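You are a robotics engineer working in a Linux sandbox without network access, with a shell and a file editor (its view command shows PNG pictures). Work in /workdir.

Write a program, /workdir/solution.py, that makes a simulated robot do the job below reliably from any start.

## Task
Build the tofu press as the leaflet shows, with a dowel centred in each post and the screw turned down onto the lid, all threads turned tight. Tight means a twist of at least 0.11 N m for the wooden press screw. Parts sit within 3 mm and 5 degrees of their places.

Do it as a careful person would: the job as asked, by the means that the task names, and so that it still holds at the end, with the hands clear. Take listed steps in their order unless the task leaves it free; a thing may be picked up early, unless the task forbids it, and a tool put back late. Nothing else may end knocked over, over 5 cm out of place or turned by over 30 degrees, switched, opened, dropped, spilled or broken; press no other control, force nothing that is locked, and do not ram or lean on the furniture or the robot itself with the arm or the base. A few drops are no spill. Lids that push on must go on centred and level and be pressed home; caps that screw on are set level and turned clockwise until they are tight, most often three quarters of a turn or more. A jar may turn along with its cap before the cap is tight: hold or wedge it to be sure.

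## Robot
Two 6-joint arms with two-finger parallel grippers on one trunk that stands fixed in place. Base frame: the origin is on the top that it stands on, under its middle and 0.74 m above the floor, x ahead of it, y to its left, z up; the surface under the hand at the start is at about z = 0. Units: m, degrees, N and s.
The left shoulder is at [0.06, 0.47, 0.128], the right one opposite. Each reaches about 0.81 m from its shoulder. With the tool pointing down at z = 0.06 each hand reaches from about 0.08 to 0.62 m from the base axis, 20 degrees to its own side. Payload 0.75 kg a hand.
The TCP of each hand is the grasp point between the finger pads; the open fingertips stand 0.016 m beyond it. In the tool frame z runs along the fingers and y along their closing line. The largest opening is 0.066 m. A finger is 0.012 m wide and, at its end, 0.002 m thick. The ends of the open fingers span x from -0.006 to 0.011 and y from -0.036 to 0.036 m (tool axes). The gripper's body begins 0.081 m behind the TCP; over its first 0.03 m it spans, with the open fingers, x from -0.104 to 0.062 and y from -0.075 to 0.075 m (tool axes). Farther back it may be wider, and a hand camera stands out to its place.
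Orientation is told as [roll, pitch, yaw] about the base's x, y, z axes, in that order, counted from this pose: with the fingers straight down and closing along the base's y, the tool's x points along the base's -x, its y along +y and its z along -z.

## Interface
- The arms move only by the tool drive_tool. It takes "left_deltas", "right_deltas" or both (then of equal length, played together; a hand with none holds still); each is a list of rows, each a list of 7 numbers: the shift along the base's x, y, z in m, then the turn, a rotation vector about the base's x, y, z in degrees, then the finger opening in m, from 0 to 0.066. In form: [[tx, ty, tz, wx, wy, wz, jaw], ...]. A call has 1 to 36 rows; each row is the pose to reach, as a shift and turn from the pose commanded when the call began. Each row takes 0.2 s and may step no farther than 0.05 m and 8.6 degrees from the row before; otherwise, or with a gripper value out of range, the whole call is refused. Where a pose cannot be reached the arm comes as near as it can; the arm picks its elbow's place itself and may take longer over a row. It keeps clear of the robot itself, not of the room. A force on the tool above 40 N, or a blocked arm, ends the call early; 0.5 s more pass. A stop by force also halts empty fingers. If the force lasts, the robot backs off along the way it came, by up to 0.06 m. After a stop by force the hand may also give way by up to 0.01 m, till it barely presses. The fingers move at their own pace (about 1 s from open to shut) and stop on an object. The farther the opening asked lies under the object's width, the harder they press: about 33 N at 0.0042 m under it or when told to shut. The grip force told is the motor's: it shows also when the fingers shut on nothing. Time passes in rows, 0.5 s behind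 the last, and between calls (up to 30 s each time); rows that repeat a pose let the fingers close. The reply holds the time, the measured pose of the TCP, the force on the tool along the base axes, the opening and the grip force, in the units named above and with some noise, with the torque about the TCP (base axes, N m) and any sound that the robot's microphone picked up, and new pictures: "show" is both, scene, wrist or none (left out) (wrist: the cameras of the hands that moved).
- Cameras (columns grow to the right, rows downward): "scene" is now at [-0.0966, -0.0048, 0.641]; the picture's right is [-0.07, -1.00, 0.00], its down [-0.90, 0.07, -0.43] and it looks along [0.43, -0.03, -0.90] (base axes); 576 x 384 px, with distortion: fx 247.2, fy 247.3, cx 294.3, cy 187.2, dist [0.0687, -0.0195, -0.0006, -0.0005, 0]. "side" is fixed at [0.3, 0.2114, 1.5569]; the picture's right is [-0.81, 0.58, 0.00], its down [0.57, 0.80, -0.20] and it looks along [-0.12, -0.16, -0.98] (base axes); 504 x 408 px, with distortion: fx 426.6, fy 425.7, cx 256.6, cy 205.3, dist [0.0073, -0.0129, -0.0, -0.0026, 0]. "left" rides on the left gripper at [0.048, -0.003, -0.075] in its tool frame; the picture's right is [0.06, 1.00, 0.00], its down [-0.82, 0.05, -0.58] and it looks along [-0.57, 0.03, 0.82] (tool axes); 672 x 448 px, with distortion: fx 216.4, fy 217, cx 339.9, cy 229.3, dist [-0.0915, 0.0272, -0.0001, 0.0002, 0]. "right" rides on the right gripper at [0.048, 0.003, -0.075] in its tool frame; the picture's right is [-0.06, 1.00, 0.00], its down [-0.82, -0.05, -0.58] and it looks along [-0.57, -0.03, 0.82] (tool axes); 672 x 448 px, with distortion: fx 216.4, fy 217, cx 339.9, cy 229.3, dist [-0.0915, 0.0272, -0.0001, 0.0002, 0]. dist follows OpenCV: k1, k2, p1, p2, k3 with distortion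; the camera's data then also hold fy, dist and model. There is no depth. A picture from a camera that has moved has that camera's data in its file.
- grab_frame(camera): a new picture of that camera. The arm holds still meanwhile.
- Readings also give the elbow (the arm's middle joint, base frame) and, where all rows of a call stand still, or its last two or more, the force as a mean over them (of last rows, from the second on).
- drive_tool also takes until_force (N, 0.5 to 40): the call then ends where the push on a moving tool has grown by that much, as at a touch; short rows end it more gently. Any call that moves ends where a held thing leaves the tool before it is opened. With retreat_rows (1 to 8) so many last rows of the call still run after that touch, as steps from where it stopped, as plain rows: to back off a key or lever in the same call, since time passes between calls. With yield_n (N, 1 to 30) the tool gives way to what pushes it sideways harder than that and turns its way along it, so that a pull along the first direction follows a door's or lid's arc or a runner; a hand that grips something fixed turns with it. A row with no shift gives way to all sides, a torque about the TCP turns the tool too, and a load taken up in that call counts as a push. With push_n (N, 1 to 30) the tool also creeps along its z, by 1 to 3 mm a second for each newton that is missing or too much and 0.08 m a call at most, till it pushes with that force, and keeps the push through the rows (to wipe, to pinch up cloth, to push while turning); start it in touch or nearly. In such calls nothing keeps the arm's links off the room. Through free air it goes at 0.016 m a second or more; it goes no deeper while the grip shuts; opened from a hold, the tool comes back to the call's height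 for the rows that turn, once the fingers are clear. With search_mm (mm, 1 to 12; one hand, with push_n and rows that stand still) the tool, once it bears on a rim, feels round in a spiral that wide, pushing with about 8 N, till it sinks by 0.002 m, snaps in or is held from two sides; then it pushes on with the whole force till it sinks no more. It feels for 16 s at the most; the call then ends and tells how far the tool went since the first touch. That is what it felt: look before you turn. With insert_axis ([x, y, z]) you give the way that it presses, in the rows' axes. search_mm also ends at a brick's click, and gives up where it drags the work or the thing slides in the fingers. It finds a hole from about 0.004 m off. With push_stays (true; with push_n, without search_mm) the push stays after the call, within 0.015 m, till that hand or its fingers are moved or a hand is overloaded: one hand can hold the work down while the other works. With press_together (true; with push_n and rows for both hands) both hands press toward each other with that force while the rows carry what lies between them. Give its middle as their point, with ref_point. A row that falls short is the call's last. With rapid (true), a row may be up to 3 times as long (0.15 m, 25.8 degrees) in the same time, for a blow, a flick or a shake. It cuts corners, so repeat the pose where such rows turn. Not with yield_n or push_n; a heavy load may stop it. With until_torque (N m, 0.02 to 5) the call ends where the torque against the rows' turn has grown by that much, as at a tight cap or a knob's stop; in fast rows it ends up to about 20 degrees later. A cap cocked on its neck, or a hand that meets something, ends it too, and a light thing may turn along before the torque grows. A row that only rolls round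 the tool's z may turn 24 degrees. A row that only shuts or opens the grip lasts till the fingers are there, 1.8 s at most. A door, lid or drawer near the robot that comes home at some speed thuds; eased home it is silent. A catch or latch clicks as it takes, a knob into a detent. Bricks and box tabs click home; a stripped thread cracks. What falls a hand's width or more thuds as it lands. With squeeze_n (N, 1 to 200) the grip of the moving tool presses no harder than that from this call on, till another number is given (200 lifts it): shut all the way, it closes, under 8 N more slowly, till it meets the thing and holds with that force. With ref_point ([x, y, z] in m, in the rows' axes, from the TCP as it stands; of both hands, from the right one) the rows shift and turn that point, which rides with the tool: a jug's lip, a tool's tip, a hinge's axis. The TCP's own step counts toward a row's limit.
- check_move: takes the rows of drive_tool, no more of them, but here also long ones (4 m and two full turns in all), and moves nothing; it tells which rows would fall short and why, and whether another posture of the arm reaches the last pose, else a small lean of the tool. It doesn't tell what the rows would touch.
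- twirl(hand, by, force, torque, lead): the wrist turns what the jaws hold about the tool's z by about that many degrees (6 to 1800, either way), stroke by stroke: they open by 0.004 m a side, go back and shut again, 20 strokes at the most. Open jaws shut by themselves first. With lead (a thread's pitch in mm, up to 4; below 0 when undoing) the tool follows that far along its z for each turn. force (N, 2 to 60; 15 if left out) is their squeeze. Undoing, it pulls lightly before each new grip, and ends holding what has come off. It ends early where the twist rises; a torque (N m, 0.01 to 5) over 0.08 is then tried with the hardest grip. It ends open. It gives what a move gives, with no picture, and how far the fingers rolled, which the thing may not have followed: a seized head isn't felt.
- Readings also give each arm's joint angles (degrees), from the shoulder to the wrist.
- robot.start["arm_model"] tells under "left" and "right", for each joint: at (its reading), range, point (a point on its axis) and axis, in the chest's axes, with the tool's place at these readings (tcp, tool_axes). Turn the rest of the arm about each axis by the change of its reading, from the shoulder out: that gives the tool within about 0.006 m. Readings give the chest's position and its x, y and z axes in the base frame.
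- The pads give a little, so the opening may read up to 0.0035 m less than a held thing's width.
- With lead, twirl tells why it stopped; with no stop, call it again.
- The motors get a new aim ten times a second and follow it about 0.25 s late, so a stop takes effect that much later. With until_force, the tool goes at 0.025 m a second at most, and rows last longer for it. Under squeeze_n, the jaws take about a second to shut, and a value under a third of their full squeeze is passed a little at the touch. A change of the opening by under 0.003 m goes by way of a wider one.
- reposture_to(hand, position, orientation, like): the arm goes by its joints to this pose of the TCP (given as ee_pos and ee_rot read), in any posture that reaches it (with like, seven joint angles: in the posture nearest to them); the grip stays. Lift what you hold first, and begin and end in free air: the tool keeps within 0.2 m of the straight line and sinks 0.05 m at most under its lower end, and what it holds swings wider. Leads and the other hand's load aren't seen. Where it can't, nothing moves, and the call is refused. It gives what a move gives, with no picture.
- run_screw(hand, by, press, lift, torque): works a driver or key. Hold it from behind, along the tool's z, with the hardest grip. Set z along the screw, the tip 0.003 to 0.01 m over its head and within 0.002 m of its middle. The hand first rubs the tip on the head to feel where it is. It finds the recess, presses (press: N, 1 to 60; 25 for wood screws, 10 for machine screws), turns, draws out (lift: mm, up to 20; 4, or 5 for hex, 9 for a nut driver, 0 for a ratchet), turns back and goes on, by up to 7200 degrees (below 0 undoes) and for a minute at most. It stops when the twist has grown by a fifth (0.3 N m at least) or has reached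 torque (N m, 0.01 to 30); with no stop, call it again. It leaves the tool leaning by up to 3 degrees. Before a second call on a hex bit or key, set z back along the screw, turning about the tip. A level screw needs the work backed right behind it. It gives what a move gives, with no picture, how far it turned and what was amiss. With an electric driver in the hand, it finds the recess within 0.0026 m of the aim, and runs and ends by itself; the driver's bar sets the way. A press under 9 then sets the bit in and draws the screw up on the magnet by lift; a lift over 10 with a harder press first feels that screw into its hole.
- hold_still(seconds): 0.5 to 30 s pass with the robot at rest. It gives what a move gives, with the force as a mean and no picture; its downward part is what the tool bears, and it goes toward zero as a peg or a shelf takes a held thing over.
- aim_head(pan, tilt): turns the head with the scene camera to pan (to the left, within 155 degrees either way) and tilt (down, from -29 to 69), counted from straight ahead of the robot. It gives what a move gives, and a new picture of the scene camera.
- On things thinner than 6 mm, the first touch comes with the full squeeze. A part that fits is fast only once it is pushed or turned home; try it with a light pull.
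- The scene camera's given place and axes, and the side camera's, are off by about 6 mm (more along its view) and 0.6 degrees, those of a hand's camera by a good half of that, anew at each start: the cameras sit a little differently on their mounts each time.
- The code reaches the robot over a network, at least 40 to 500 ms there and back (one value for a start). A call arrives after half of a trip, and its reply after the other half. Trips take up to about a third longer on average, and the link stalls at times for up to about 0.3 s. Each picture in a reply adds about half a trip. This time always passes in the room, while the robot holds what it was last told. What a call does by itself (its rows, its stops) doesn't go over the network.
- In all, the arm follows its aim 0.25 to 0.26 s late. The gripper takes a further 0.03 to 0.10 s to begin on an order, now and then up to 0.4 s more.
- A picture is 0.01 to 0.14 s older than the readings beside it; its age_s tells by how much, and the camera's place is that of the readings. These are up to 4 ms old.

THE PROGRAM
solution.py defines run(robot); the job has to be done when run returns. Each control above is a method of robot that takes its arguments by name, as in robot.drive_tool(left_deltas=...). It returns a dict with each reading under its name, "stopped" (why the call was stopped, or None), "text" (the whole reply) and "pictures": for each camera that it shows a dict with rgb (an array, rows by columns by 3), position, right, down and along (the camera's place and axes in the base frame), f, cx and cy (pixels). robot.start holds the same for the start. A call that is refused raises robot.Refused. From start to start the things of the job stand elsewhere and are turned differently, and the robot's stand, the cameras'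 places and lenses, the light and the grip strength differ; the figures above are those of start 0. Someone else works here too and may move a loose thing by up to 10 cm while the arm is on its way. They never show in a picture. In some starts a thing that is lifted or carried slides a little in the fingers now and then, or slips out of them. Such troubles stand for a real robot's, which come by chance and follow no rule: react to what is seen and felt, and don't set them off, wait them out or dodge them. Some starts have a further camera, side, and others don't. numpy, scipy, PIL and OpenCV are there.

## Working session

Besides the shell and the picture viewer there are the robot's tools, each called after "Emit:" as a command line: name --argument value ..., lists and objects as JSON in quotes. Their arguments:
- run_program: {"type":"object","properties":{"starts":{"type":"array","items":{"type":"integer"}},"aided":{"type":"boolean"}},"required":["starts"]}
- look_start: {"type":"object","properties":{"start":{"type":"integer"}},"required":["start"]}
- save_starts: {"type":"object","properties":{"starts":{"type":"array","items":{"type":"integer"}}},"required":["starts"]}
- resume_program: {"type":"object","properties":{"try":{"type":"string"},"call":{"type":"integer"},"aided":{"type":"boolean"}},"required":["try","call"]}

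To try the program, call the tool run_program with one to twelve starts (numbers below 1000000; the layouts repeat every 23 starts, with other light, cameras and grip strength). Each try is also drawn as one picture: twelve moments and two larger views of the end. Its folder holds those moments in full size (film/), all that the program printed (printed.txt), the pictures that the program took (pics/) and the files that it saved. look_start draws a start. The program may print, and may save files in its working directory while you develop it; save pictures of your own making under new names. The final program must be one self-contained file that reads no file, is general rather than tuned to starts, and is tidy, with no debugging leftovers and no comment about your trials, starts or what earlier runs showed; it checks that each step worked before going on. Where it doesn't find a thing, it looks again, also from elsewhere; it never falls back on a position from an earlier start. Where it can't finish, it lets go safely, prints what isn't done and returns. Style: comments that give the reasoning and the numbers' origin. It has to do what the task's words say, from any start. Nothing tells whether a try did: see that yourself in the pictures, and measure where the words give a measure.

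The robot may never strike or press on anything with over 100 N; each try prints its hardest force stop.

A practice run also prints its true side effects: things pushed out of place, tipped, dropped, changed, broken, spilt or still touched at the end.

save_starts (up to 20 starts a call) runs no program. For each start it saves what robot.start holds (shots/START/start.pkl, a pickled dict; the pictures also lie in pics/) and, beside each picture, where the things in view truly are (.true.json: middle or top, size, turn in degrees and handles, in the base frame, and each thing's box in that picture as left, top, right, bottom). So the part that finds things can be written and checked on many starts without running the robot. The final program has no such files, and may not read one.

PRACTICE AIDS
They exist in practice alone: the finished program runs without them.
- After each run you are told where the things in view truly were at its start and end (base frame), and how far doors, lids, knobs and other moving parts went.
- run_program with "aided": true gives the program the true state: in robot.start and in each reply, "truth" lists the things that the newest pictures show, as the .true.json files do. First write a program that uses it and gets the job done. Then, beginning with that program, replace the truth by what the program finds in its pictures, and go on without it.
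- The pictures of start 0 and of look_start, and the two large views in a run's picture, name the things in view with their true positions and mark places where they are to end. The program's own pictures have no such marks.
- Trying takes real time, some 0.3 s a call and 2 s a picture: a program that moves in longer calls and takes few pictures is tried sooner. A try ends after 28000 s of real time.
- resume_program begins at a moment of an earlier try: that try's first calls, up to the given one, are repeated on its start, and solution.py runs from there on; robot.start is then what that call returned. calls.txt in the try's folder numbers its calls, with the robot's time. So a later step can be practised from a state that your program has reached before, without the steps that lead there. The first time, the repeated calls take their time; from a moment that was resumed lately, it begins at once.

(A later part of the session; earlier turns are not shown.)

```bash
cd /workdir; cat dev/p7_plan.py
```

```text
# ---------------------------------------------------------------- planning

# Balls that cover the gripper in the tool's frame (x, y, z, radius in mm): the rail, the bracket opposite the camera,
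# the camera and the motors. They follow the spans that are given for it and its looks in the pictures.
HAND = np.array([(0, 52, -94, 24), (0, -52, -94, 24), (0, 22, -94, 28), (0, -22, -94, 28), (-48, 0, -106, 24),
                 (-82, 0, -104, 25), (48, 0, -78, 15), (38, 0, -102, 24), (0, 0, -135, 38), (0, 0, -180, 38)]) * 1e-3
FINGER_BALLS = np.array([(3.5, 1.5, 11.5, 4.5), (3, 3.5, 3, 6.5), (2, 6, -9, 10), (0, 11, -27, 15), (-3, 13, -52, 21),
                         (5, 28, -52, 16)]) * 1e-3
TIPS = np.array([0.0035, 0, 0.015])
BACK_OFF = 0.06
# The robot refuses to take a hand into an upright cylinder around the arm's own foot, and for that it counts a finger
# as these balls. The cylinder's middle from the shoulder, its radius and its top were sounded with check_move, as were the balls.
SLIM_BALLS = np.array([(2, -1, 8, 4), (1, 1, -27, 13), (-3, 1, -59, 26)]) * 1e-3
FOOT_AHEAD, FOOT = 0.007, np.array([0.115, 0.092])


def hand_balls(opening, finger=FINGER_BALLS):
    return np.vstack([(finger + [0, opening / 2, 0, 0]) * [1, k, 1, 1] for k in (-1, 1)] + [HAND])


def moved(points, poses):
    """The points once for each pose."""
    return points @ np.swapaxes(poses[:, :3, :3], 1, 2) + poses[:, None, :3, 3]


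def off_foot(arm, q, opening):
    """How far the hand is from that cylinder. The robot goes by its readings, not by where the hand truly is."""
    own = hand_balls(opening, SLIM_BALLS)
    x, y, z = np.moveaxis(moved(own[:, :3], forward(arm.shoulder * Z - FOOT_AHEAD * X, q)[0]), -1, 0)
    return (outside(np.stack([np.hypot(x, y), z], -1) - FOOT) - own[:, 3]).min(1) - arm.shyness


def balls(arm, q, opening):
    """The middles, for each posture, and the radii of balls that cover the hand and the arm."""
    joints, own = arm.true_joints(q), hand_balls(opening)
    T, elbow, wrist = forward(arm.shoulder, joints)
    # The upper arm runs straight up to a corner, and from there 60 mm forward to the elbow.
    upper = 0.3 * (spin(Z, joints[:, 0]) @ spin(Y, joints[:, 1]))[..., 2]
    links = [wrist + f * (elbow - wrist) for f in np.linspace(0, 1, 7)] + [arm.shoulder + f * upper for f in (1, 0.8, 0.6)]
    return np.concatenate([moved(own[:, :3], T), np.stack(links, 1)], 1), np.r_[own[:, 3], [0.036] * 6, 0.048, 0.04, 0.04, 0.04]


def distance(points, radii, bodies, most=0.04):
    """For each row of balls, the least distance to the bodies, up to `most`."""
    least = np.full(points.shape[:-1], most)
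    for body in bodies:
        local, shape = apply(inv(body.T), points), body.shape
        reach = np.broadcast_to(radii + shape.ROUND, least.shape)
        near = (np.maximum(local - shape.high, shape.low - local).max(-1) < most + reach)
        if near.any():
            least[near] = np.minimum(least[near], depth_in(shape, local[near]).min(-1) - reach[near])
    return least.min(-1)


def carried(shape, poses):
    return moved(shape.skin, poses)


class Grasp:
    """A way to hold a part: the tool's pose in the part's frame. Only a firm grasp will do for fitting the part.

    The open fingers have `room` on each side; they come from, and leave to, `back` behind the grasp.
    """

    def __init__(self, tips, closing, way, width, cost, firm, room, back=BACK_OFF):
        rot = np.c_[np.cross(closing, way), closing, way]
        self.T, self.width, self.cost, self.firm = pose(tips - rot @ TIPS, rot), width, cost, firm
        self.opening, self.back = min(width + 2 * room, OPEN), back


def grasps(shape, closing, width, spots, tilts, firm=True, cost=0.0, room=9):
    """Grasps from above with the fingertips at the spots (mm), leaning by the tilts about the closing line."""
    found = []
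    for (rank, spot), tilt, sign in itertools.product(enumerate(spots), tilts, (1, -1)):
        grasp = Grasp(np.array(spot) * 1e-3, sign * closing, turn(closing * tilt * DEG) @ -Z, width * 1e-3,
                      cost + 0.15 * rank + firm * abs(tilt) / 100, firm, room * 1e-3)
        if distance(apply(grasp.T, HAND[:, :3]), HAND[:, 3], [Body(np.eye(4), shape)]) > 0.005:
            found.append(grasp)
    return found


class Part(Body):
    """A part of the press. In the base's frame, `place` is where it belongs and `seat` where it sits once it is
    fitted; `grip` is its pose in the tool's frame while it is held."""

    def __init__(self, name, shape, ways):
        super().__init__(None, shape)
        self.name, self.grasps, self.place, self.seat, self.grip = name, ways, np.eye(4), None, None
        self.has_sat, self.refits = False, 0

    def stance(self):
        """The turn from upright that lays the part on the face that is now nearest to the table."""
        up = np.eye(3)[np.abs(self.T[2, :3]).argmax()]
        up = up * np.sign(self.T[2, :3] @ up)
        return turn(unit(np.cross(up, Z)) * math.pi / 2) if abs(up[2]) < 1 else turn(X * math.pi * (up[2] < 0))

    def level(self):
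        """A dowel's roll about its axis can't be seen, so its z is counted as up."""
        if self.name == "dowel" and self.T is not None:
            axis = self.T[:3, 1]
            across = unit(np.cross(axis, Z))
            self.T = pose(self.T[:3, 3], np.c_[across, axis, np.cross(across, axis)])


def make_parts():
    """The base and the other parts, each kind under its name."""
    leans, around = (0, -15, 15, -30, 30, -45, 45), range(-135, 136, 15)
    base, long, short, lid = base_shape(), long_shape(), short_shape(), lid_shape()
    post, beam, dowel, screw = post_shape(), beam_shape(), dowel_shape(), screw_shape()
    # The base is dragged by the strip between a groove and its side.
    strip = [(x, y, 16.5) for x in (0, -30, 30, -60, 60) for y in (-67.9, 67.9)]
    # Once the groove is taken, the side in it serves instead, held low so that it doesn't tip.
    rims = [(x, y, z) for z in (24, 36) for x in (0, -25, 25) for y in (-45, 45)]
    # Flat faces touch the pads only at the tips, so those go low on a side, near the edge that has to find its groove.
    low = [(0, 0, -3), (20, 0, -3), (-20, 0, -3)]
    # A side that lies flat is taken by the tab beyond a notch, and stood up by leaning the hand the other way.
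    long_tabs, short_tabs = [(-72.85, 0, 17), (72.85, 0, 17)], [(-57.85, 0, -11), (57.85, 0, -11)]
    # A side that stands close to an arm's foot can be taken only by an upper corner.
    corners = [(x, 0, 12) for x in (-45, 45, -58, 58)]
    # The screw is turned by the wrist's last joint, so the two share their axis. Over the press the arm then has little reach left.
    coaxial = [Grasp(turn(a * Z) @ [-TIPS[0], 0, 0.02], turn(a * Z) @ Y, -Z, 0.0435, 0, True, 0.009, back=0.032)
               for a in np.arange(12) * 30 * DEG]
    # A post would swivel about the closing line when its foot is pushed in, unless that line runs along the push.
    kinds = {"long side": (long, 2, grasps(long, Y, 10, low, leans[:5]) + grasps(long, X, 14.3, long_tabs, around, False, room=2.2)),
             "short side": (short, 2, grasps(short, Y, 10, low, leans[:5]) + grasps(short, Y, 10, corners, leans, False, room=6)
                            + grasps(short, X, 14.3, short_tabs, around, False, room=2.2)),
             "lid": (lid, 1, grasps(lid, X, 39.4, [(0, 0, 15)], leans) + grasps(lid, Y, 34.6, [(0, 0, 15)], leans)
                     + grasps(lid, X, 39.4, [(0, 0, 22)], around, False) + grasps(lid, Y, 34.6, [(0, 0, 22)], around, False)),
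             "post": (post, 2, grasps(post, X, 26, [(0, 0, 42), (0, 0, 15)], leans + (-60, 60))
                      + grasps(post, X, 26, [(0, 0, 15), (0, 0, -25)], around, False)
                      + grasps(post, Y, 40, [(0, 0, 15), (0, 0, -10), (0, 0, -38), (0, 0, -75)], around, False)),
             "beam": (beam, 1, grasps(beam, Y, 44, [(0, 0, -9)], leans) + grasps(beam, Y, 44, [(0, 0, -5)], leans, cost=0.5, room=4)),
             "dowel": (dowel, 2, grasps(dowel, X, 10, [(0, y, -6) for y in (-8, 8, -30, 30)], leans, room=6)
                       + grasps(dowel, X, 10, [(0, y, -4) for y in (-8, -30)], leans, cost=1, room=6)),
             "screw": (screw, 1, coaxial + sum((grasps(screw, turn(a * Z) @ Y, 43.5, [(0, 0, 26)], around, False)
                                                for a in np.arange(4) * math.pi / 4), []))}
    parts = {name: [Part(name, shape, ways) for _ in range(count)] for name, (shape, count, ways) in kinds.items()}
    return Part("base", base, grasps(base, Y, 34.3, strip, leans[:5], room=3.5) + grasps(base, Y, 10, rims, leans[:5])), parts


class Planner:
    """Knows where everything is, and finds ways for the arms between it all."""

    def __init__(self, robot):
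        self.arms = [Arm(robot, "left"), Arm(robot, "right")]
        self.base, self.kinds = make_parts()
        self.parts = sum(self.kinds.values(), [])
        self.fixtures, self.boards, self.leaflet = [Body(np.eye(4), room_shape())], [], None
        self.kept_free = []
        self.chance = np.random.default_rng(0)

    def solids(self, *without):
        return [body for body in self.fixtures + [self.base] + self.parts
                if body.T is not None and body not in without and not any(arm.held is body for arm in self.arms)]

    def loose(self):
        return [part for part in self.parts if part.seat is None]

    def fitted(self):
        return [part for part in self.parts if part.seat is not None]

    def put_base(self, T):
        """Takes the base to be flat on the table at this pose, with all that sits in it."""
        self.base.T = pose([*T[:2, 3], 0.02], yaw_of(T) * Z)
        for part in self.fitted():
            part.T = self.base.T @ part.seat

    def clearance(self, arm, q, opening, without=(), load=False):
        """For each posture, how far the arm, and its load if asked, is from the table, the things and the other arm."""
        middles, radii = balls(arm, q, opening)
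        solids, other = self.solids(*without), self.arms[arm is self.arms[0]]
        # The table counts for less, since its height is known better than anything else.
        least = np.minimum.reduce([distance(middles, radii, solids), (middles[..., 2] - radii).min(1) + 0.003, off_foot(arm, q, opening)])
        theirs, their_radii = balls(other, other.q[None], other.jaw)
        points = [(middles, radii)]
        if load:
            skin = carried(arm.held.shape, arm.tool_at(q) @ arm.held.grip)
            least = np.minimum.reduce([least, distance(skin, 0.0, solids), skin[..., 2].min(1)])
            points.append((skin[:, ::5], 0.01))
        for spots, sizes in points:
            apart = np.linalg.norm(spots[:, :, None] - theirs[0], axis=-1) - their_radii
            least = np.minimum(least, (apart.min(2) - sizes).min(1) - 0.01)
        return least

    def route(self, arm, goal, margin=0.02):
        """Postures to swing through to the goal, straight if possible, else by way of one or two higher ones."""
        def room(*corners):
            legs = [np.linspace(a, b, 2 + int(np.abs(b - a).max() / (2.5 * DEG))) for a, b in zip(corners, corners[1:])]
            q = np.vstack(legs)
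            # Close to either end, the way needn't be wider than that end is.
            places = arm.tool_at(q)[:, :3, 3]
            wanted = np.minimum.reduce([np.full(len(q), margin)] + [
                at - 0.002 + 0.2 * np.linalg.norm(places - place, axis=1) for at, place in zip(ends, ends_at)])
            return all((self.clearance(arm, q[k::4], arm.jaw, load=load) >= wanted[k::4]).all() for k in range(min(4, len(q))))

        load = arm.held is not None
        ends = self.clearance(arm, np.array([arm.q, goal]), arm.jaw, load=load)
        ends_at = arm.tool_at(np.array([arm.q, goal]))[:, :3, 3]
        if room(arm.q, goal):
            return [goal]
        ways = []
        for k in range(600):
            fractions = np.sort(self.chance.uniform(-0.1, 1.1, 1 + k % 2).clip(0, 1))
            corners = arm.q + fractions[:, None] * (goal - arm.q) + self.chance.normal(size=(len(fractions), 6)) * k / 22 * DEG
            # Leaning the upper arm back and opening the elbow raises the hand.
            corners += self.chance.uniform(0.1, 1) * np.array([0, -20, -12, 0, 25, 0]) * DEG * (0.5 + k / 300)
            # An end that lies down between things is left or reached from above, or from behind the hand.
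            above = [arm.joints_for(shifted(T, self.chance.uniform(0.02, 0.16) * unit(Z - T[:3, 2] * self.chance.uniform())))
                     for T in arm.tool_at(np.array([arm.q, goal]))]
            first, middle, last = (k % 3 and self.chance.random() < 0.7 for _ in range(3))
            corners = np.clip(above[:1] * first + list(corners) * (middle or not (first or last)) + above[1:] * last, LOWEST, HIGHEST)
            ways.append((np.abs(np.diff(np.vstack([arm.q, corners, goal]), axis=0))[:, :5].sum(), list(corners) + [goal]))
        for _, corners in sorted(ways, key=lambda way: way[0]):
            if room(arm.q, *corners):
                return corners
        raise Trouble(f"the {arm.name} arm has no free way")

    def rate(self, arm, ways, poses, *without):
        """How well each grasp suits a part that passes through the poses, the hand coming or going at the last one.

        The rating is from 0 to 2, for room in the joints and around the hand, or -inf where it can't be done.
        """
        tools = np.array([[T @ way.T for T in poses] + [poses[-1] @ way.T @ pose(-f * way.back * Z) for f in (0.5, 1)]
                          for way in ways])
        q = arm.joints_for(tools)
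        slack = np.where(np.abs(q - q[:, :1]).max((1, 2)) < 70 * DEG, leeway(q).min(1), -1)
        rating = np.full(len(ways), -np.inf)
        for opening in {way.opening for way in ways}:
            index = np.flatnonzero((slack > 1 * DEG) & [way.opening == opening for way in ways])
            if len(index):
                room = self.clearance(arm, q[index].reshape(-1, 6), opening, without).reshape(len(index), -1).min(1)
                merit = np.sqrt(np.minimum(slack[index] / (20 * DEG), 1)) + np.sqrt(np.clip(room / 0.015, 0, 1))
                rating[index] = np.where(room > 0.001, merit, -np.inf)
        return rating

    def lifts(self, part, T):
        """The ways in which a part comes free from where it lies: straight up, or else aslant from under something."""
        solids, skin = self.solids(part, *self.boards), carried(part.shape, T[None])
        at_rest, free = distance(skin, 0.0, solids)[0], []
        for lift in [0.04 * Z] + [0.05 * turn(a * Z) @ unit([1, 0, rise]) for rise in (2, 0.7) for a in np.arange(8) * math.pi / 4]:
            room = distance(skin + np.linspace(0.1, 1, 6)[:, None, None] * lift, 0.0, solids)
            if room.min() > min(at_rest, 0.003) - 0.002 and room[-1] > 0.007:
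                free.append(lift)
                if lift[2] == norm(lift):
                    break
        return free or [0.04 * Z]

    def rate_resting(self, arm, ways, part, T, lift=0.04 * Z):
        return self.rate(arm, ways, [shifted(T, lift), T], part)

    def rate_taking(self, arm, ways, part, T):
        return np.max([self.rate_resting(arm, ways, part, T, lift) for lift in self.lifts(part, T)], 0) - [way.cost for way in ways]

    def direct(self, parts, paths):
        """The best (rating, part, arm, grasp, path) that takes one of the parts to the end of one of the paths."""
        best = (-np.inf,)
        for part, arm, flip in itertools.product(parts, self.arms, (0, math.pi)):
            # Either end of a dowel may go in first.
            if flip and part.name != "dowel":
                continue
            ways, T = [way for way in part.grasps if way.firm], part.T @ pose(rot=flip * Z)
            here = self.rate_taking(arm, ways, part, T)
            for path in paths if here.max() > -np.inf else ():
                rating = here + 1.5 * self.rate(arm, ways, path, part)
                best = max(best, (rating.max(), part, arm, ways[rating.argmax()], path, T), key=lambda plan: plan[0])
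        if best[0] == -np.inf:
            return None
        best[1].T = best[-1]
        return best[:-1]

    def free_spots(self, part, stance):
        """Poses in which the part would rest clear of everything, on the table or wholly on a board, in random order."""
        solids, foot = self.solids(part, *self.boards), -apply(pose(rot=stance), part.shape.points)[:, 2].min()
        for margin in np.linspace(0.04, 0.015, 40):
            draws = self.chance.uniform((0.05, -0.56, -math.pi), (0.6, 0.56, math.pi), (200, 3))
            poses = np.array([pose([x, y, foot], turn(yaw * Z) @ stance) for x, y, yaw in draws])
            skins = carried(part.shape, poses)
            good = (skins[..., 0].min(1) > -0.03) & (np.abs(skins[..., 1]).max(1) < 0.58)
            for bodies, least in ((self.kept_free, 0.012), (solids, margin)):
                good[good] = distance(skins[good], 0.0, bodies, 0.05) > least
            for T, skin in zip(poses[good], skins[good, None]):
                if distance(skin, 0.0, self.boards)[0] > 0.01:
                    yield T
                for board in self.boards:
                    if (np.abs(apply(inv(board.T), skin[0])[:, :2]) < (0.143, 0.123)).all():
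                        if distance(skin + 0.021 * Z, 0.0, [board])[0] > 0.01:
                            yield shifted(T, 0.01 * Z)

    def stopover(self, part, paths):
        """The best (rating, part, arm, grasp, path) that sets the part down where it can be taken on from.

        Where none is found, it is set down as it lies, somewhere with more room around it.
        """
        here = {arm: self.rate_taking(arm, part.grasps, part, part.T) for arm in self.arms}
        firm = [way for way in part.grasps if way.firm]
        there = {arm: np.max([self.rate(arm, firm, path, part) for path in paths], 0) - [way.cost for way in firm]
                 for arm in self.arms}
        for stance, onward in ((np.eye(3), True), (part.stance(), False)):
            plans = []
            for T in itertools.islice(self.free_spots(part, stance), 250):
                for arm in self.arms:
                    index = np.flatnonzero(here[arm] > -np.inf)
                    if not len(index):
                        continue
                    rating = here[arm][index] + self.rate_resting(arm, [part.grasps[k] for k in index], part, T)
                    if rating.max() == -np.inf:
                        continue
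                    if onward:
                        then = max((there[other] + self.rate_resting(other, firm, part, T)).max() for other in self.arms)
                    else:
                        then = np.isfinite(self.rate_resting(arm, part.grasps, part, T)).sum() / 10
                    rating += then - 2 * norm(T[:3, 3] - part.T[:3, 3])
                    if then > -np.inf:
                        plans.append((rating.max(), part, arm, part.grasps[index[rating.argmax()]], [shifted(T, 0.04 * Z), T]))
                if len(plans) >= 25:
                    break
            if plans:
                return max(plans, key=lambda plan: plan[0])
        return None

    def choose_site(self):
        """Where to build. Only near (0.25, 0) do both arms reach all of the press, the right one with its fingers
        upright as the screw needs; lengthwise along x, the posts' ways in lie between the boards."""
        lanes = block_shape(((-130, 130), (-85, 85), (5, 30)), ((-168, 168), (-24, 24), (5, 160)))
        sites = sorted(itertools.product(np.arange(0.23, 0.3, 0.005), np.arange(-0.06, 0.08, 0.005), np.arange(-20, 21, 4) * DEG),
                       key=lambda site: norm(np.subtract(site, (0.25, -0.005, 0)) * (1, 1, 0.08)))
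        for x, y, yaw in sites:
            if distance(carried(lanes, pose([x, y, 0], yaw * Z)[None]), 0.0, self.fixtures)[0] > 0.008:
                return pose([x, y, 0.02], yaw * Z)
        raise Trouble("there is no room to build in")

    def base_ways(self, site):
        """Poses along which the base could slide to the site past the fixed things, shortest way first."""
        start = np.r_[self.base.T[:2, 3], yaw_of(self.base.T)]
        turn_by = (yaw_of(site) - start[2] + math.pi / 2) % math.pi - math.pi / 2
        ways = []
        for by, k in itertools.product((turn_by, turn_by - math.copysign(math.pi, turn_by)), range(40)):
            end = np.r_[site[:2, 3], start[2] + by]
            via = start + (end - start) * self.chance.uniform(0, 1, 3) + self.chance.normal(size=3) * (0.02, 0.02, 0)
            corners = [start, via if k else (start + end) / 2, end]
            lengths = [norm((b - a) * (1, 1, 0.15)) for a, b in zip(corners, corners[1:])]
            steps = np.vstack([np.linspace(a, b, 2 + int(n / 0.01))[1:] for a, b, n in zip(corners, corners[1:], lengths)])
            ways.append((sum(lengths), np.array([pose([x, y, 0.02], yaw * Z) for x, y, yaw in np.vstack([start, steps])])))
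        for _, poses in sorted(ways, key=lambda way: way[0]):
            if not self.in_the_way(poses, self.fixtures, 0.008):
                yield poses

    def in_the_way(self, poses, bodies, margin):
        """The bodies that the sliding base would come near, or nearer than it is."""
        skin = carried(self.base.shape, poses)
        skin = skin[:, (np.abs(self.base.shape.skin[:, :2]) > (0.12, 0.075)).any(1)]
        rooms = [(body, distance(skin, 0.0, [body])) for body in bodies]
        return [body for body, room in rooms if room.min() < min(margin, room[0] - 0.001)]

    def drag_plan(self, poses):
        """The (arm, grasp, poses) that take the base farthest along a way in one hold."""
        best, press = (0,), [self.base] + self.fitted()
        taken = [np.sign(part.seat[1, 3]) for part in self.kinds["long side"] if part.seat is not None]
        for arm, way in itertools.product(self.arms, self.base.grasps):
            start = self.rate_resting(arm, [way], self.base, poses[0], 0 * Z)[0]
            if start == -np.inf or (way.width < 0.02) != (np.sign(way.T[1, 3]) in taken):
                continue
            q = arm.joints_for(poses @ way.T)
            good = (leeway(q) > 3 * DEG) & (self.clearance(arm, q, way.opening, press) > 0.008)
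            good[1:] &= np.abs(np.diff(q, axis=0)).max(1) < 20 * DEG
            count = int(np.argmin(np.r_[good, False]))
            if count > 1:
                end = self.rate(arm, [way], [poses[count - 1]], *press)[0]
                best = max(best, (10 * count / len(poses) + start + end - way.cost, arm, way, poses[:count]), key=lambda plan: plan[0])
        return best[1:] or None
```

```bash
cd /workdir; cat dev/p9_job.py
```

```text
# ---------------------------------------------------------------- building the press

class Step:
    """One kind of part in the leaflet's order. Lengths are given in mm and kept in m.

    `places` are its poses in the base's frame, and `anchors` its points that meet the parts before it. It touches
    those when it still has `mouth` to go, and is brought in from `lead_in`. Along its own axes, `sway` is how far it is
    moved to and fro to find the opening, and `limits` how far from its place it may seem before it is fitted anew:
    3 mm where the press itself holds it closer than the cameras can tell, else a camera's error less.
    The first push ends `short` of its place.
    """

    def __init__(self, name, places, anchors, mouth, lead_in, sway, limits, short=0):
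        self.name, self.mouth, self.lead_in, self.short = name, mouth * 1e-3, lead_in * 1e-3, short * 1e-3
        # A round part may be turned about its own axis, so only that axis has to point the right way.
        self.axes = {"dowel": [1], "screw": [2]}.get(name, [0, 1, 2])
        self.anchors, self.sway, self.limits = (np.array(values) * 1e-3 for values in (anchors, sway, limits))
        self.places = [pose(np.array(place[:3]) * 1e-3, place[3] * DEG * Z) for place in places]

    def misfit(self, place, seat):
        """How far a part is from its place; 1 is at the limit."""
        off = inv(place) @ seat
        return max(*np.abs(off[:3, 3]) / self.limits, *(norm((off - np.eye(4))[:3, k]) / (4 * DEG) for k in self.axes))


STEPS = [Step("long side", [(0, -45.05, 45, 0), (0, 45.05, 45, 0)], [(-70, 0, -32), (70, 0, -32)],
              mouth=5, lead_in=30, sway=(0, 2.5, 0), limits=(3, 3, 2)),
         Step("short side", [(-60, 0, 47.5, 90), (60, 0, 47.5, 90)], [(-45, 0, 20), (45, 0, 20)],
              mouth=27.3, lead_in=60, sway=(0, 2.5, 0), limits=(3, 3, 2)),
         Step("lid", [(0, 0, 57.5, 0)], [(-60, 0, 10), (60, 0, 10), (0, -45, 10), (0, 45, 10)],
              mouth=55, lead_in=80, sway=(2.5, 2, 0), limits=(1.8, 1.8, 2)),
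         Step("post", [(-111.8, 0, 68.2, 0), (111.8, 0, 68.2, 0)], [(0, -20, -55), (0, 20, -55)],
              mouth=31.2, lead_in=45, sway=(0, 0, 2.5), limits=(1.8, 3, 3)),
         Step("beam", [(0, 0, 115.2, 0)], [(-112, 0, 30), (112, 0, 30)],
              mouth=50, lead_in=72, sway=(3.5, 0, 0), limits=(3, 3, 2.2)),
         # Held by its end, a dowel goes in only so far before the fingers meet the post.
         Step("dowel", [(-112, 0, 127.7, 0), (112, 0, 127.7, 0)], [(0, -10, 0), (0, 10, 0)],
              mouth=47, lead_in=62, sway=(2.5, 0, 0), limits=(3.5, 1.5, 3.5), short=20),
         Step("screw", [(0, 0, 135, 0)], [(0, 0, -10)],
              mouth=34.2, lead_in=45, sway=(2, 0, 0), limits=(3, 3, 3), short=30.2)]
STEP = {step.name: step for step in STEPS}
# The screw sinks 8 mm a turn (measured). It is turned till the twist has grown by well over the 0.11 N m asked for.
PITCH, TIGHT = 0.008, 0.18


def zone_around(T, margin):
    """The room that the press needs, with its posts on their way in, and a margin in mm."""
    return Body(T, block_shape(((-170 - margin, 170 + margin), (-95 - margin, 95 + margin), (-20, 200))))


class Builder(Worker):
    """Fits the parts, one after the other."""

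    def __init__(self, robot):
        super().__init__(robot)
        self.tight, self.reviewed, self.drags, self.idle_twists = False, False, 0, []

    def way_in(self, step, place):
        """The direction in the room in which a part goes home."""
        if step.name == "post":
            return -np.sign(place[0, 3]) * self.base.T[:3, 0]
        return (self.base.T @ place)[:3, 1] if step.name == "dowel" else -self.base.T[:3, 2]

    def goal(self, step, place, back=0.0):
        """The pose in the room of a part that has `back` to go, suited to the parts that it meets as they really sit.

        Those have play, so the nearer it is to home, the more it draws them to where they belong.
        """
        T, mates = self.base.T @ place, [self.base] + [part for part in self.fitted() if part.name != step.name]
        points, moves = apply(T, step.anchors), []
        for point in points:
            mate = min(mates, key=lambda body: depth_in(body.shape, apply(inv(body.T), point)).min())
            moves.append(apply(mate.T @ inv(self.base.T @ mate.place), point) - point)
        spokes = points - points.mean(0)
        twist = np.cross(spokes, moves)[:, 2].sum() / ((spokes[:, :2] ** 2).sum() + 1e-5)
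        share = 1 if step.name in ("dowel", "screw") else np.clip(1.2 * back / step.mouth, 0, 1)
        return shifted(nudged(T, np.r_[np.mean(moves, 0), 0, 0, twist] * share), -self.way_in(step, place) * back)

    def free_places(self, step):
        """The places of a step that no part has yet, each in every way round that a part can sit there."""
        taken = [part.place for part in self.fitted() if part.name == step.name]
        return [place @ pose(rot=by * DEG * Z) for place in step.places for by in range(0, 360, 60 if step.name == "screw" else 180)
                if all(norm(gap(other, place)[:3]) > 0.01 for other in taken)]

    def paths(self, step):
        """For each free place: the place and the poses on the way into it."""
        end = step.short * (step.name != "screw")
        return [(place, [shifted(self.goal(step, place, step.lead_in), 0.004 * Z), self.goal(step, place, end)])
                for place in self.free_places(step)]

    def sway(self, arm, point, twists):
        """Moves a held point to and fro with the waist and the wrist; shoulder and elbow would stick and jump."""
        tools = arm.tool_at(arm.aim + np.vstack([np.zeros(6), 1e-5 * np.eye(6)]))
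        frames = tools @ pose(apply(inv(arm.tool), point))
        slope = np.array([gap(T, frames[0]) for T in frames[1:]]).T / 1e-5
        weight = np.diag(1 / spread(0.1, (0.8, 0.8, 0.1)) ** 2)
        stiff = np.diag(1 / (np.array([5, 0.01, 0.01, 5, 5, 5]) * DEG) ** 2)
        steps = np.linalg.solve(slope.T @ weight @ slope + stiff, slope.T @ weight @ np.transpose(twists)).T
        arm.follow(arm.aim + steps, pressing=True)

    def insert(self, arm, step, place, eyes, short):
        """Brings the held part to its mouth by sight and presses it in by stages, swaying it where it sticks."""
        part = arm.held

        def left():
            """How far the end of the part that is farthest from home still has to go."""
            self.measure(arm, *eyes)
            rest = (apply(self.goal(step, place), step.anchors) - apply(part.T, step.anchors)) @ self.way_in(step, place)
            log("  off", mm(gap(inv(self.goal(step, place, rest.max())) @ part.T, np.eye(4))), round(rest.max() * 1e3, 1), truth(self, part), arm.width)  #DBG
            return rest.max()

        def press_to(back):
            self.steer(arm, self.goal(step, place, back), 0.003)
            for size in (0, 1, 1.6):
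                if size:
                    log("   sway", size)  #DBG
                    sizes = np.sin(np.arange(1, 25) * math.pi / 4) * np.linspace(0.4, 1, 24) * size
                    self.sway(arm, part.T[:3, 3], sizes[:, None] * np.r_[part.T[:3, :3] @ step.sway, 0, 0, 0])
                if left() < max(back + 0.003, short + 0.0025):
                    return True
            return False

        rest = left()
        for attempt in range(4):
            if attempt or rest > step.mouth - 0.004:
                self.steer(arm, self.goal(step, place, step.mouth + 0.007))
                rest = left()
                arm.home_in(self.goal(step, place, step.mouth + 0.004) @ inv(part.grip))
            stops = [back for back in step.mouth - np.array([0.006, 0.016, 0.034]) if short + 0.003 < back < rest - 0.003]
            if all(press_to(back) for back in stops + [short - 0.0015 * (step.name != "dowel")]):
                break
        else:
            raise Trouble(f"the {part.name} doesn't find its way in")
        for _ in range(3):
            if not short and step.misfit(self.goal(step, place), part.T) > 0.6:
                arm.home_in(self.goal(step, place) @ inv(part.grip))
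                left()

    def stroke(self, arm, rest):
        """Turns the held screw as far as the wrist goes. Returns whether it has got tight.

        It goes fast till 2 mm above the lid, and from there in short steps with a look at the twist after each.
        """
        end = HIGHEST[5] - 4 * DEG
        arm.wind(np.clip((rest - 0.002) / PITCH * 2 * math.pi, 0, end - arm.aim[5]), 7 * DEG, PITCH, until_torque=0.3)
        log("   fast", round(rest * 1e3, 1), round(arm.q[5] / DEG), round(arm.twist, 3), round(arm.tool[2, 3] * 1e3, 1), arm.width)  #DBG
        if rest > 0.003:
            self.idle_twists += [self.twist(arm)]
        idle, rise = np.median(self.idle_twists or [0.06]), 0
        while arm.aim[5] < end - 8 * DEG:
            try:
                arm.wind((2 if rise > TIGHT / 3 else 8) * DEG, 2 * DEG, PITCH, until_torque=TIGHT)
            except Trouble:
                self.check_hold(arm)
            rise = arm.twist - idle
            log("   slow", round(arm.command[5] / DEG, 1), round(arm.q[5] / DEG, 1), round(rise, 3), round(arm.tool[2, 3] * 1e3, 1), screw_truth(arm))  #DBG
            if rise > TIGHT and self.twist(arm) - idle > TIGHT:
                overdo(self, arm, idle)  #DBG
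                return True
        return False

    def twist(self, arm):
        """The mean of some readings, as a single one is off by about 0.03 N m."""
        twists = [arm.twist]
        for _ in range(3):
            arm.read(self.robot.hold_still(seconds=0.5))
            twists.append(arm.twist)
        log("   twists", np.round(twists, 3).tolist())  #DBG
        return np.mean(twists)

    def tighten(self, arm, step, place, eyes):
        """Turns the screw down stroke by stroke, and sees after each how far it has sunk."""
        part = arm.held
        for _ in range(10):
            rest = (part.T - self.goal(step, place))[2, 3]
            if rest > step.mouth - 0.005:
                # Until its thread has taken, the screw needs a light push: the arm gives about 1 N for each mm.
                self.steer(arm, self.goal(step, place, rest - 0.003) @ pose(rot=yaw_of(inv(self.base.T @ place) @ part.T) * Z))
            tight = self.stroke(arm, rest)
            self.check_hold(arm)
            if tight:
                if (part.T - self.goal(step, place))[2, 3] > 0.005:
                    raise Trouble("the screw is stuck before it reaches the lid")
                self.tight = True
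                arm.relax()
                for _ in range(3):
                    self.measure(arm, *eyes)
                    if self.centre_beam(arm):
                        break
                return
            self.release(arm, leave=False)
            upright, ways = pose(part.T[:3, 3], yaw_of(part.T) * Z), [way for way in part.grasps if way.firm]
            grasp = ways[arm.wound_back([upright @ way.T for way in ways])]
            arm.swing([np.r_[arm.q[:5], arm.joints_for(upright @ grasp.T)[5]]])
            self.inspect(part, arm, *eyes)
            arm.home_in(shifted(upright, part.T[:3, 3] - upright[:3, 3]) @ grasp.T)
            self.shut_on(part, arm, grasp)
            part.seat = None
            self.centre_beam(arm)
        raise Trouble("the screw doesn't get tight")

    def centre_beam(self, arm):
        """Leads the beam back over the base's middle by the held screw. Returns whether it was there already.

        The beam has play. It wanders with the hand that turns the screw, and would take posts and dowels along.
        """
        off = self.kinds["beam"][0].seat[:3, 3] * (1, 1, 0)
        log("   beam", off[:2] * 1e3, truth(self, self.kinds["beam"][0]))  #DBG
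        if norm(off) < 0.001:
            return True
        arm.home_in(shifted(arm.tool, -self.base.T[:3, :3] @ off))
        return False

    def release(self, arm, leave=True):
        """Lets go of a part that sits in the press."""
        part = arm.held
        part.has_sat, part.seat = True, inv(self.base.T) @ arm.tool @ part.grip
        self.let_go(arm, leave)

    def fit(self, step, place, arm):
        """Fits the held part into its place, lets go, and looks at how it sits."""
        part = arm.held
        part.place, short = place, 0 if part.has_sat else step.short
        poses = [part.T, self.goal(step, place, short), self.goal(step, place, step.mouth)]
        if step.name == "screw":
            poses = [self.goal(step, place) @ pose(rot=by * DEG * Z) for by in range(0, 360, 30)] + poses
        eyes = self.watch(arm, part, part.grip, poses)
        if not (step.name == "screw" and part.has_sat):
            self.insert(arm, step, place, eyes, short)
        if step.name == "screw":
            part.has_sat = True
            self.tighten(arm, step, place, eyes)
        self.release(arm)
        self.inspect(part, arm, *eyes)
        self.park(self.other(arm), arm)

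    def refit(self, step, part):
        """Takes hold of a part where it sits in the press, and fits it anew."""
        ways, home = [way for way in part.grasps if way.firm], self.goal(step, part.place)
        if step.name == "screw":
            home = shifted(part.T, (home - part.T)[:3, 3])
        ratings = [self.rate(arm, ways, [home, part.T], part) + self.rate(arm, ways, [home], part) - [way.cost for way in ways]
                   for arm in self.arms]
        hand, way = np.unravel_index(np.argmax(ratings), np.shape(ratings))
        part.refits += 1
        log("REFIT", part.name, hand, np.max(ratings), ways[way].T[:3, 3] * 1e3)  #DBG
        if np.max(ratings) > -np.inf:
            arm = self.arms[hand]
            self.take_hold(part, arm, ways[way], lambda: self.inspect(part, arm))
            part.seat = None
            self.fit(step, part.place, arm)

    def move_aside(self, part, paths):
        plan = self.stopover(part, paths)
        if plan is None:
            raise Trouble(f"the {part.name} can't be taken where it lies")
        _, part, arm, grasp, path = plan
        log("ASIDE", part.name, arm.name, part.T[:3, 3] * 1e3, part.T[2, :3], path[-1][:3, 3] * 1e3, path[-1][2, :3])  #DBG
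        self.pick(part, arm, grasp)
        self.set_down(arm, path[-1])
        self.park()

    def inside(self, zone):
        """The loose parts that reach into a zone."""
        return [part for part in self.loose() if part.T is not None and distance(carried(part.shape, part.T[None]), 0.0, [zone])[0] < 0]

    def bring_base(self):
        """One move towards having the base at the site, with nothing near it. Returns whether no move was needed.

        A base that has parts in it is fetched back only from well off the site, and only where a hand can take it.
        """
        site, begun = self.choose_site(), bool(self.fitted())
        self.kept_free, off = [zone_around(site, 20)], gap(site, self.base.T)
        there = max(norm(off[:2]) / 0.014, abs(math.sin(off[5])) / 0.08) < (2.2 if begun else 1) or self.drags > 8
        crowding, plan = [] if there and begun else self.inside(self.kept_free[0]), None
        if not there:
            ways = list(itertools.islice(self.base_ways(site), 8))
            parts = [part for part in self.loose() if part.T is not None]
            poses = min(ways, key=lambda poses: len(self.in_the_way(poses, parts, 0.012)), default=None)
            if ways:
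                crowding = self.in_the_way(poses, parts, 0.012) + crowding
                self.kept_free += [Body(T, self.base.shape) for T in poses[::3]]
                plan = not crowding and self.drag_plan(poses)
        if crowding:
            actual = self.base.T
            self.put_base(site)
            paths = [path for _, path in self.paths(STEP[crowding[0].name])]
            self.put_base(actual)
            self.move_aside(crowding[0], paths)
        elif plan:
            self.drags += 1
            self.drag(*plan)
            log("DRAGGED", plan[0].name, mm(gap(self.base.T, plan[2][-1])))  #DBG
            self.park()
        elif not there and not begun:
            self.drags += 3
            raise Trouble("the base can't be brought to where both arms reach it")
        return not crowding and not plan

    def advance(self, step):
        """One move towards having a part of this kind in its place."""
        self.kept_free, crowding = [zone_around(self.base.T, 20)], self.inside(zone_around(self.base.T, 0))
        parts = crowding[:1] or [part for part in self.kinds[step.name] if part.seat is None and part.T is not None]
        if not parts:
            raise Trouble(f"a {step.name} isn't found")
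        ways = self.paths(STEP[parts[0].name])
        plan = parts[0].name == step.name and self.direct(parts, [path for _, path in ways])
        if not plan:
            return self.move_aside(parts[0], [path for _, path in ways])
        _, part, arm, grasp, path = plan
        place = next(place for place, each in ways if each is path)
        if step.name == "screw":
            place, path = ways[arm.wound_back([each[0] @ grasp.T for _, each in ways])]
        log("PLAN", part.name, arm.name, round(plan[0], 2), "cost", grasp.cost, place[:3, 3] * 1e3)  #DBG
        self.pick(part, arm, grasp)
        self.carry(arm, path[0])
        mark(self, "carried", step, place, arm)  #DBG
        self.fit(step, place, arm)

    def misfit(self, part):
        step = STEP[part.name]
        return step.misfit(inv(self.base.T) @ self.goal(step, part.place), part.seat)

    def adopt(self):
        """Counts a loose part that is found on its way into a place as sitting there, to be pushed home."""
        for part in self.loose():
            step = STEP[part.name]
            for place in self.free_places(step) if part.T is not None else ():
                rest = (self.goal(step, place) - part.T)[:3, 3] @ self.way_in(step, place)
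                off = gap(self.goal(step, place, rest), part.T)
                tilt = max(norm((self.base.T @ place - part.T)[:3, k]) for k in step.axes)
                if -0.003 < rest < step.mouth - 0.001 and norm(off[:3]) < 0.005 and tilt < 10 * DEG:
                    part.place, part.seat, part.has_sat = place, inv(self.base.T) @ part.T, True
                    log("ADOPT", part.name, rest)  #DBG
                    break

    def review(self, dowel):
        """Looks at a dowel from as nearly straight above as an arm can, where both its ends show against the post."""
        middle = dowel.T[:3, 3]
        for lean, arm in itertools.product((0, -15, 15, -30, 30), self.arms):
            eye = middle + 0.15 * self.base.T[:3, :3] @ turn(lean * DEG * Y) @ Z
            q = arm.joints_for(np.array([gaze(arm, eye, middle, heading) for heading in np.arange(0, 360, 15) * DEG]))
            merit = np.minimum(leeway(q) / (4 * DEG), self.clearance(arm, q, OPEN) / 0.018)
            if merit.max() > 1:
                arm.swing(self.route(arm, q[merit.argmax()]))
                self.inspect(dowel, arm)
                return self.park(arm)

    def move(self):
        """Does the next thing that the leaflet calls for. Returns whether nothing was left to do."""
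        if self.kinds["beam"][0].seat is None and not self.bring_base():
            return False
        for rank, step in enumerate(STEPS):
            parts = self.kinds[step.name]
            # A part with later ones around it is seen less well, and is taken again only if it is clearly off.
            buried = step.name != "dowel" and any(STEP[part.name] in STEPS[rank + 1:] for part in self.fitted())
            for part in parts:
                if part.seat is not None and part.refits < 4:
                    if not self.tight if step.name == "screw" else self.misfit(part) > (1.6 if buried else 1):
                        self.refit(step, part)
                        return False
            if any(part.seat is None for part in parts):
                self.advance(step)
                return False
        if self.reviewed:
            return True
        # The dowels lie loose on the beam, and may have crept while the screw was turned.
        self.reviewed = True
        for dowel in self.kinds["dowel"]:
            self.review(dowel)
        return False

    def empty(self, arm):
        """Gets rid of a held part: one that sits in the press stays there, another is drawn out and set down."""
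        part = arm.held
        self.check_hold(arm)
        if part.has_sat:
            return self.release(arm)
        if part.place is not None:
            self.steer(arm, self.goal(STEP[part.name], part.place, STEP[part.name].lead_in))
        self.put_away(arm)

    def recover(self):
        """Brings both hands, empty, to their resting places, whatever goes wrong on the way."""
        def attempt(action, *arguments):
            try:
                action(*arguments)
            except (Trouble, self.robot.Refused) as trouble:
                print("while clearing up:", trouble)

        for arm in sorted(self.arms, key=lambda arm: arm.held is not None):
            for action in (self.empty, self.lower):
                if arm.held:
                    attempt(action, arm)
            attempt(self.withdraw, arm)
            attempt(self.park, arm)
            arm.resync()

    def build(self):
        """Builds the press. After any trouble it clears up, looks at everything again and goes on from what it sees."""
        troubles, moves, done = 0, 0, False
        for arm in self.arms:
            arm.resync()
        while not done and troubles < 12 and moves < 70:
            try:
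                self.survey()
                self.adopt()
                while not done and moves < 70:
                    moves += 1
                    mark(self, "move")  #DBG
                    done = self.move()
            except (Trouble, self.robot.Refused) as trouble:
                troubles += 1
                print("trouble:", trouble)
                mark(self, "trouble")  #DBG
                if self.tried:
                    # The grasp may have been to blame, so next time another one is liked a little better.
                    self.tried.cost += 0.25
                self.recover()
        self.report()

    def report(self):
        undone = [f"a {part.name} isn't in its place" for part in self.parts if part.seat is None or self.misfit(part) > 1.7]
        undone += ["the screw isn't tight"] * (not self.tight)
        print("Not done: " + "; ".join(undone) if undone else "The press is built and its screw is tight.")


def run(robot):
    Builder(robot).build()
```

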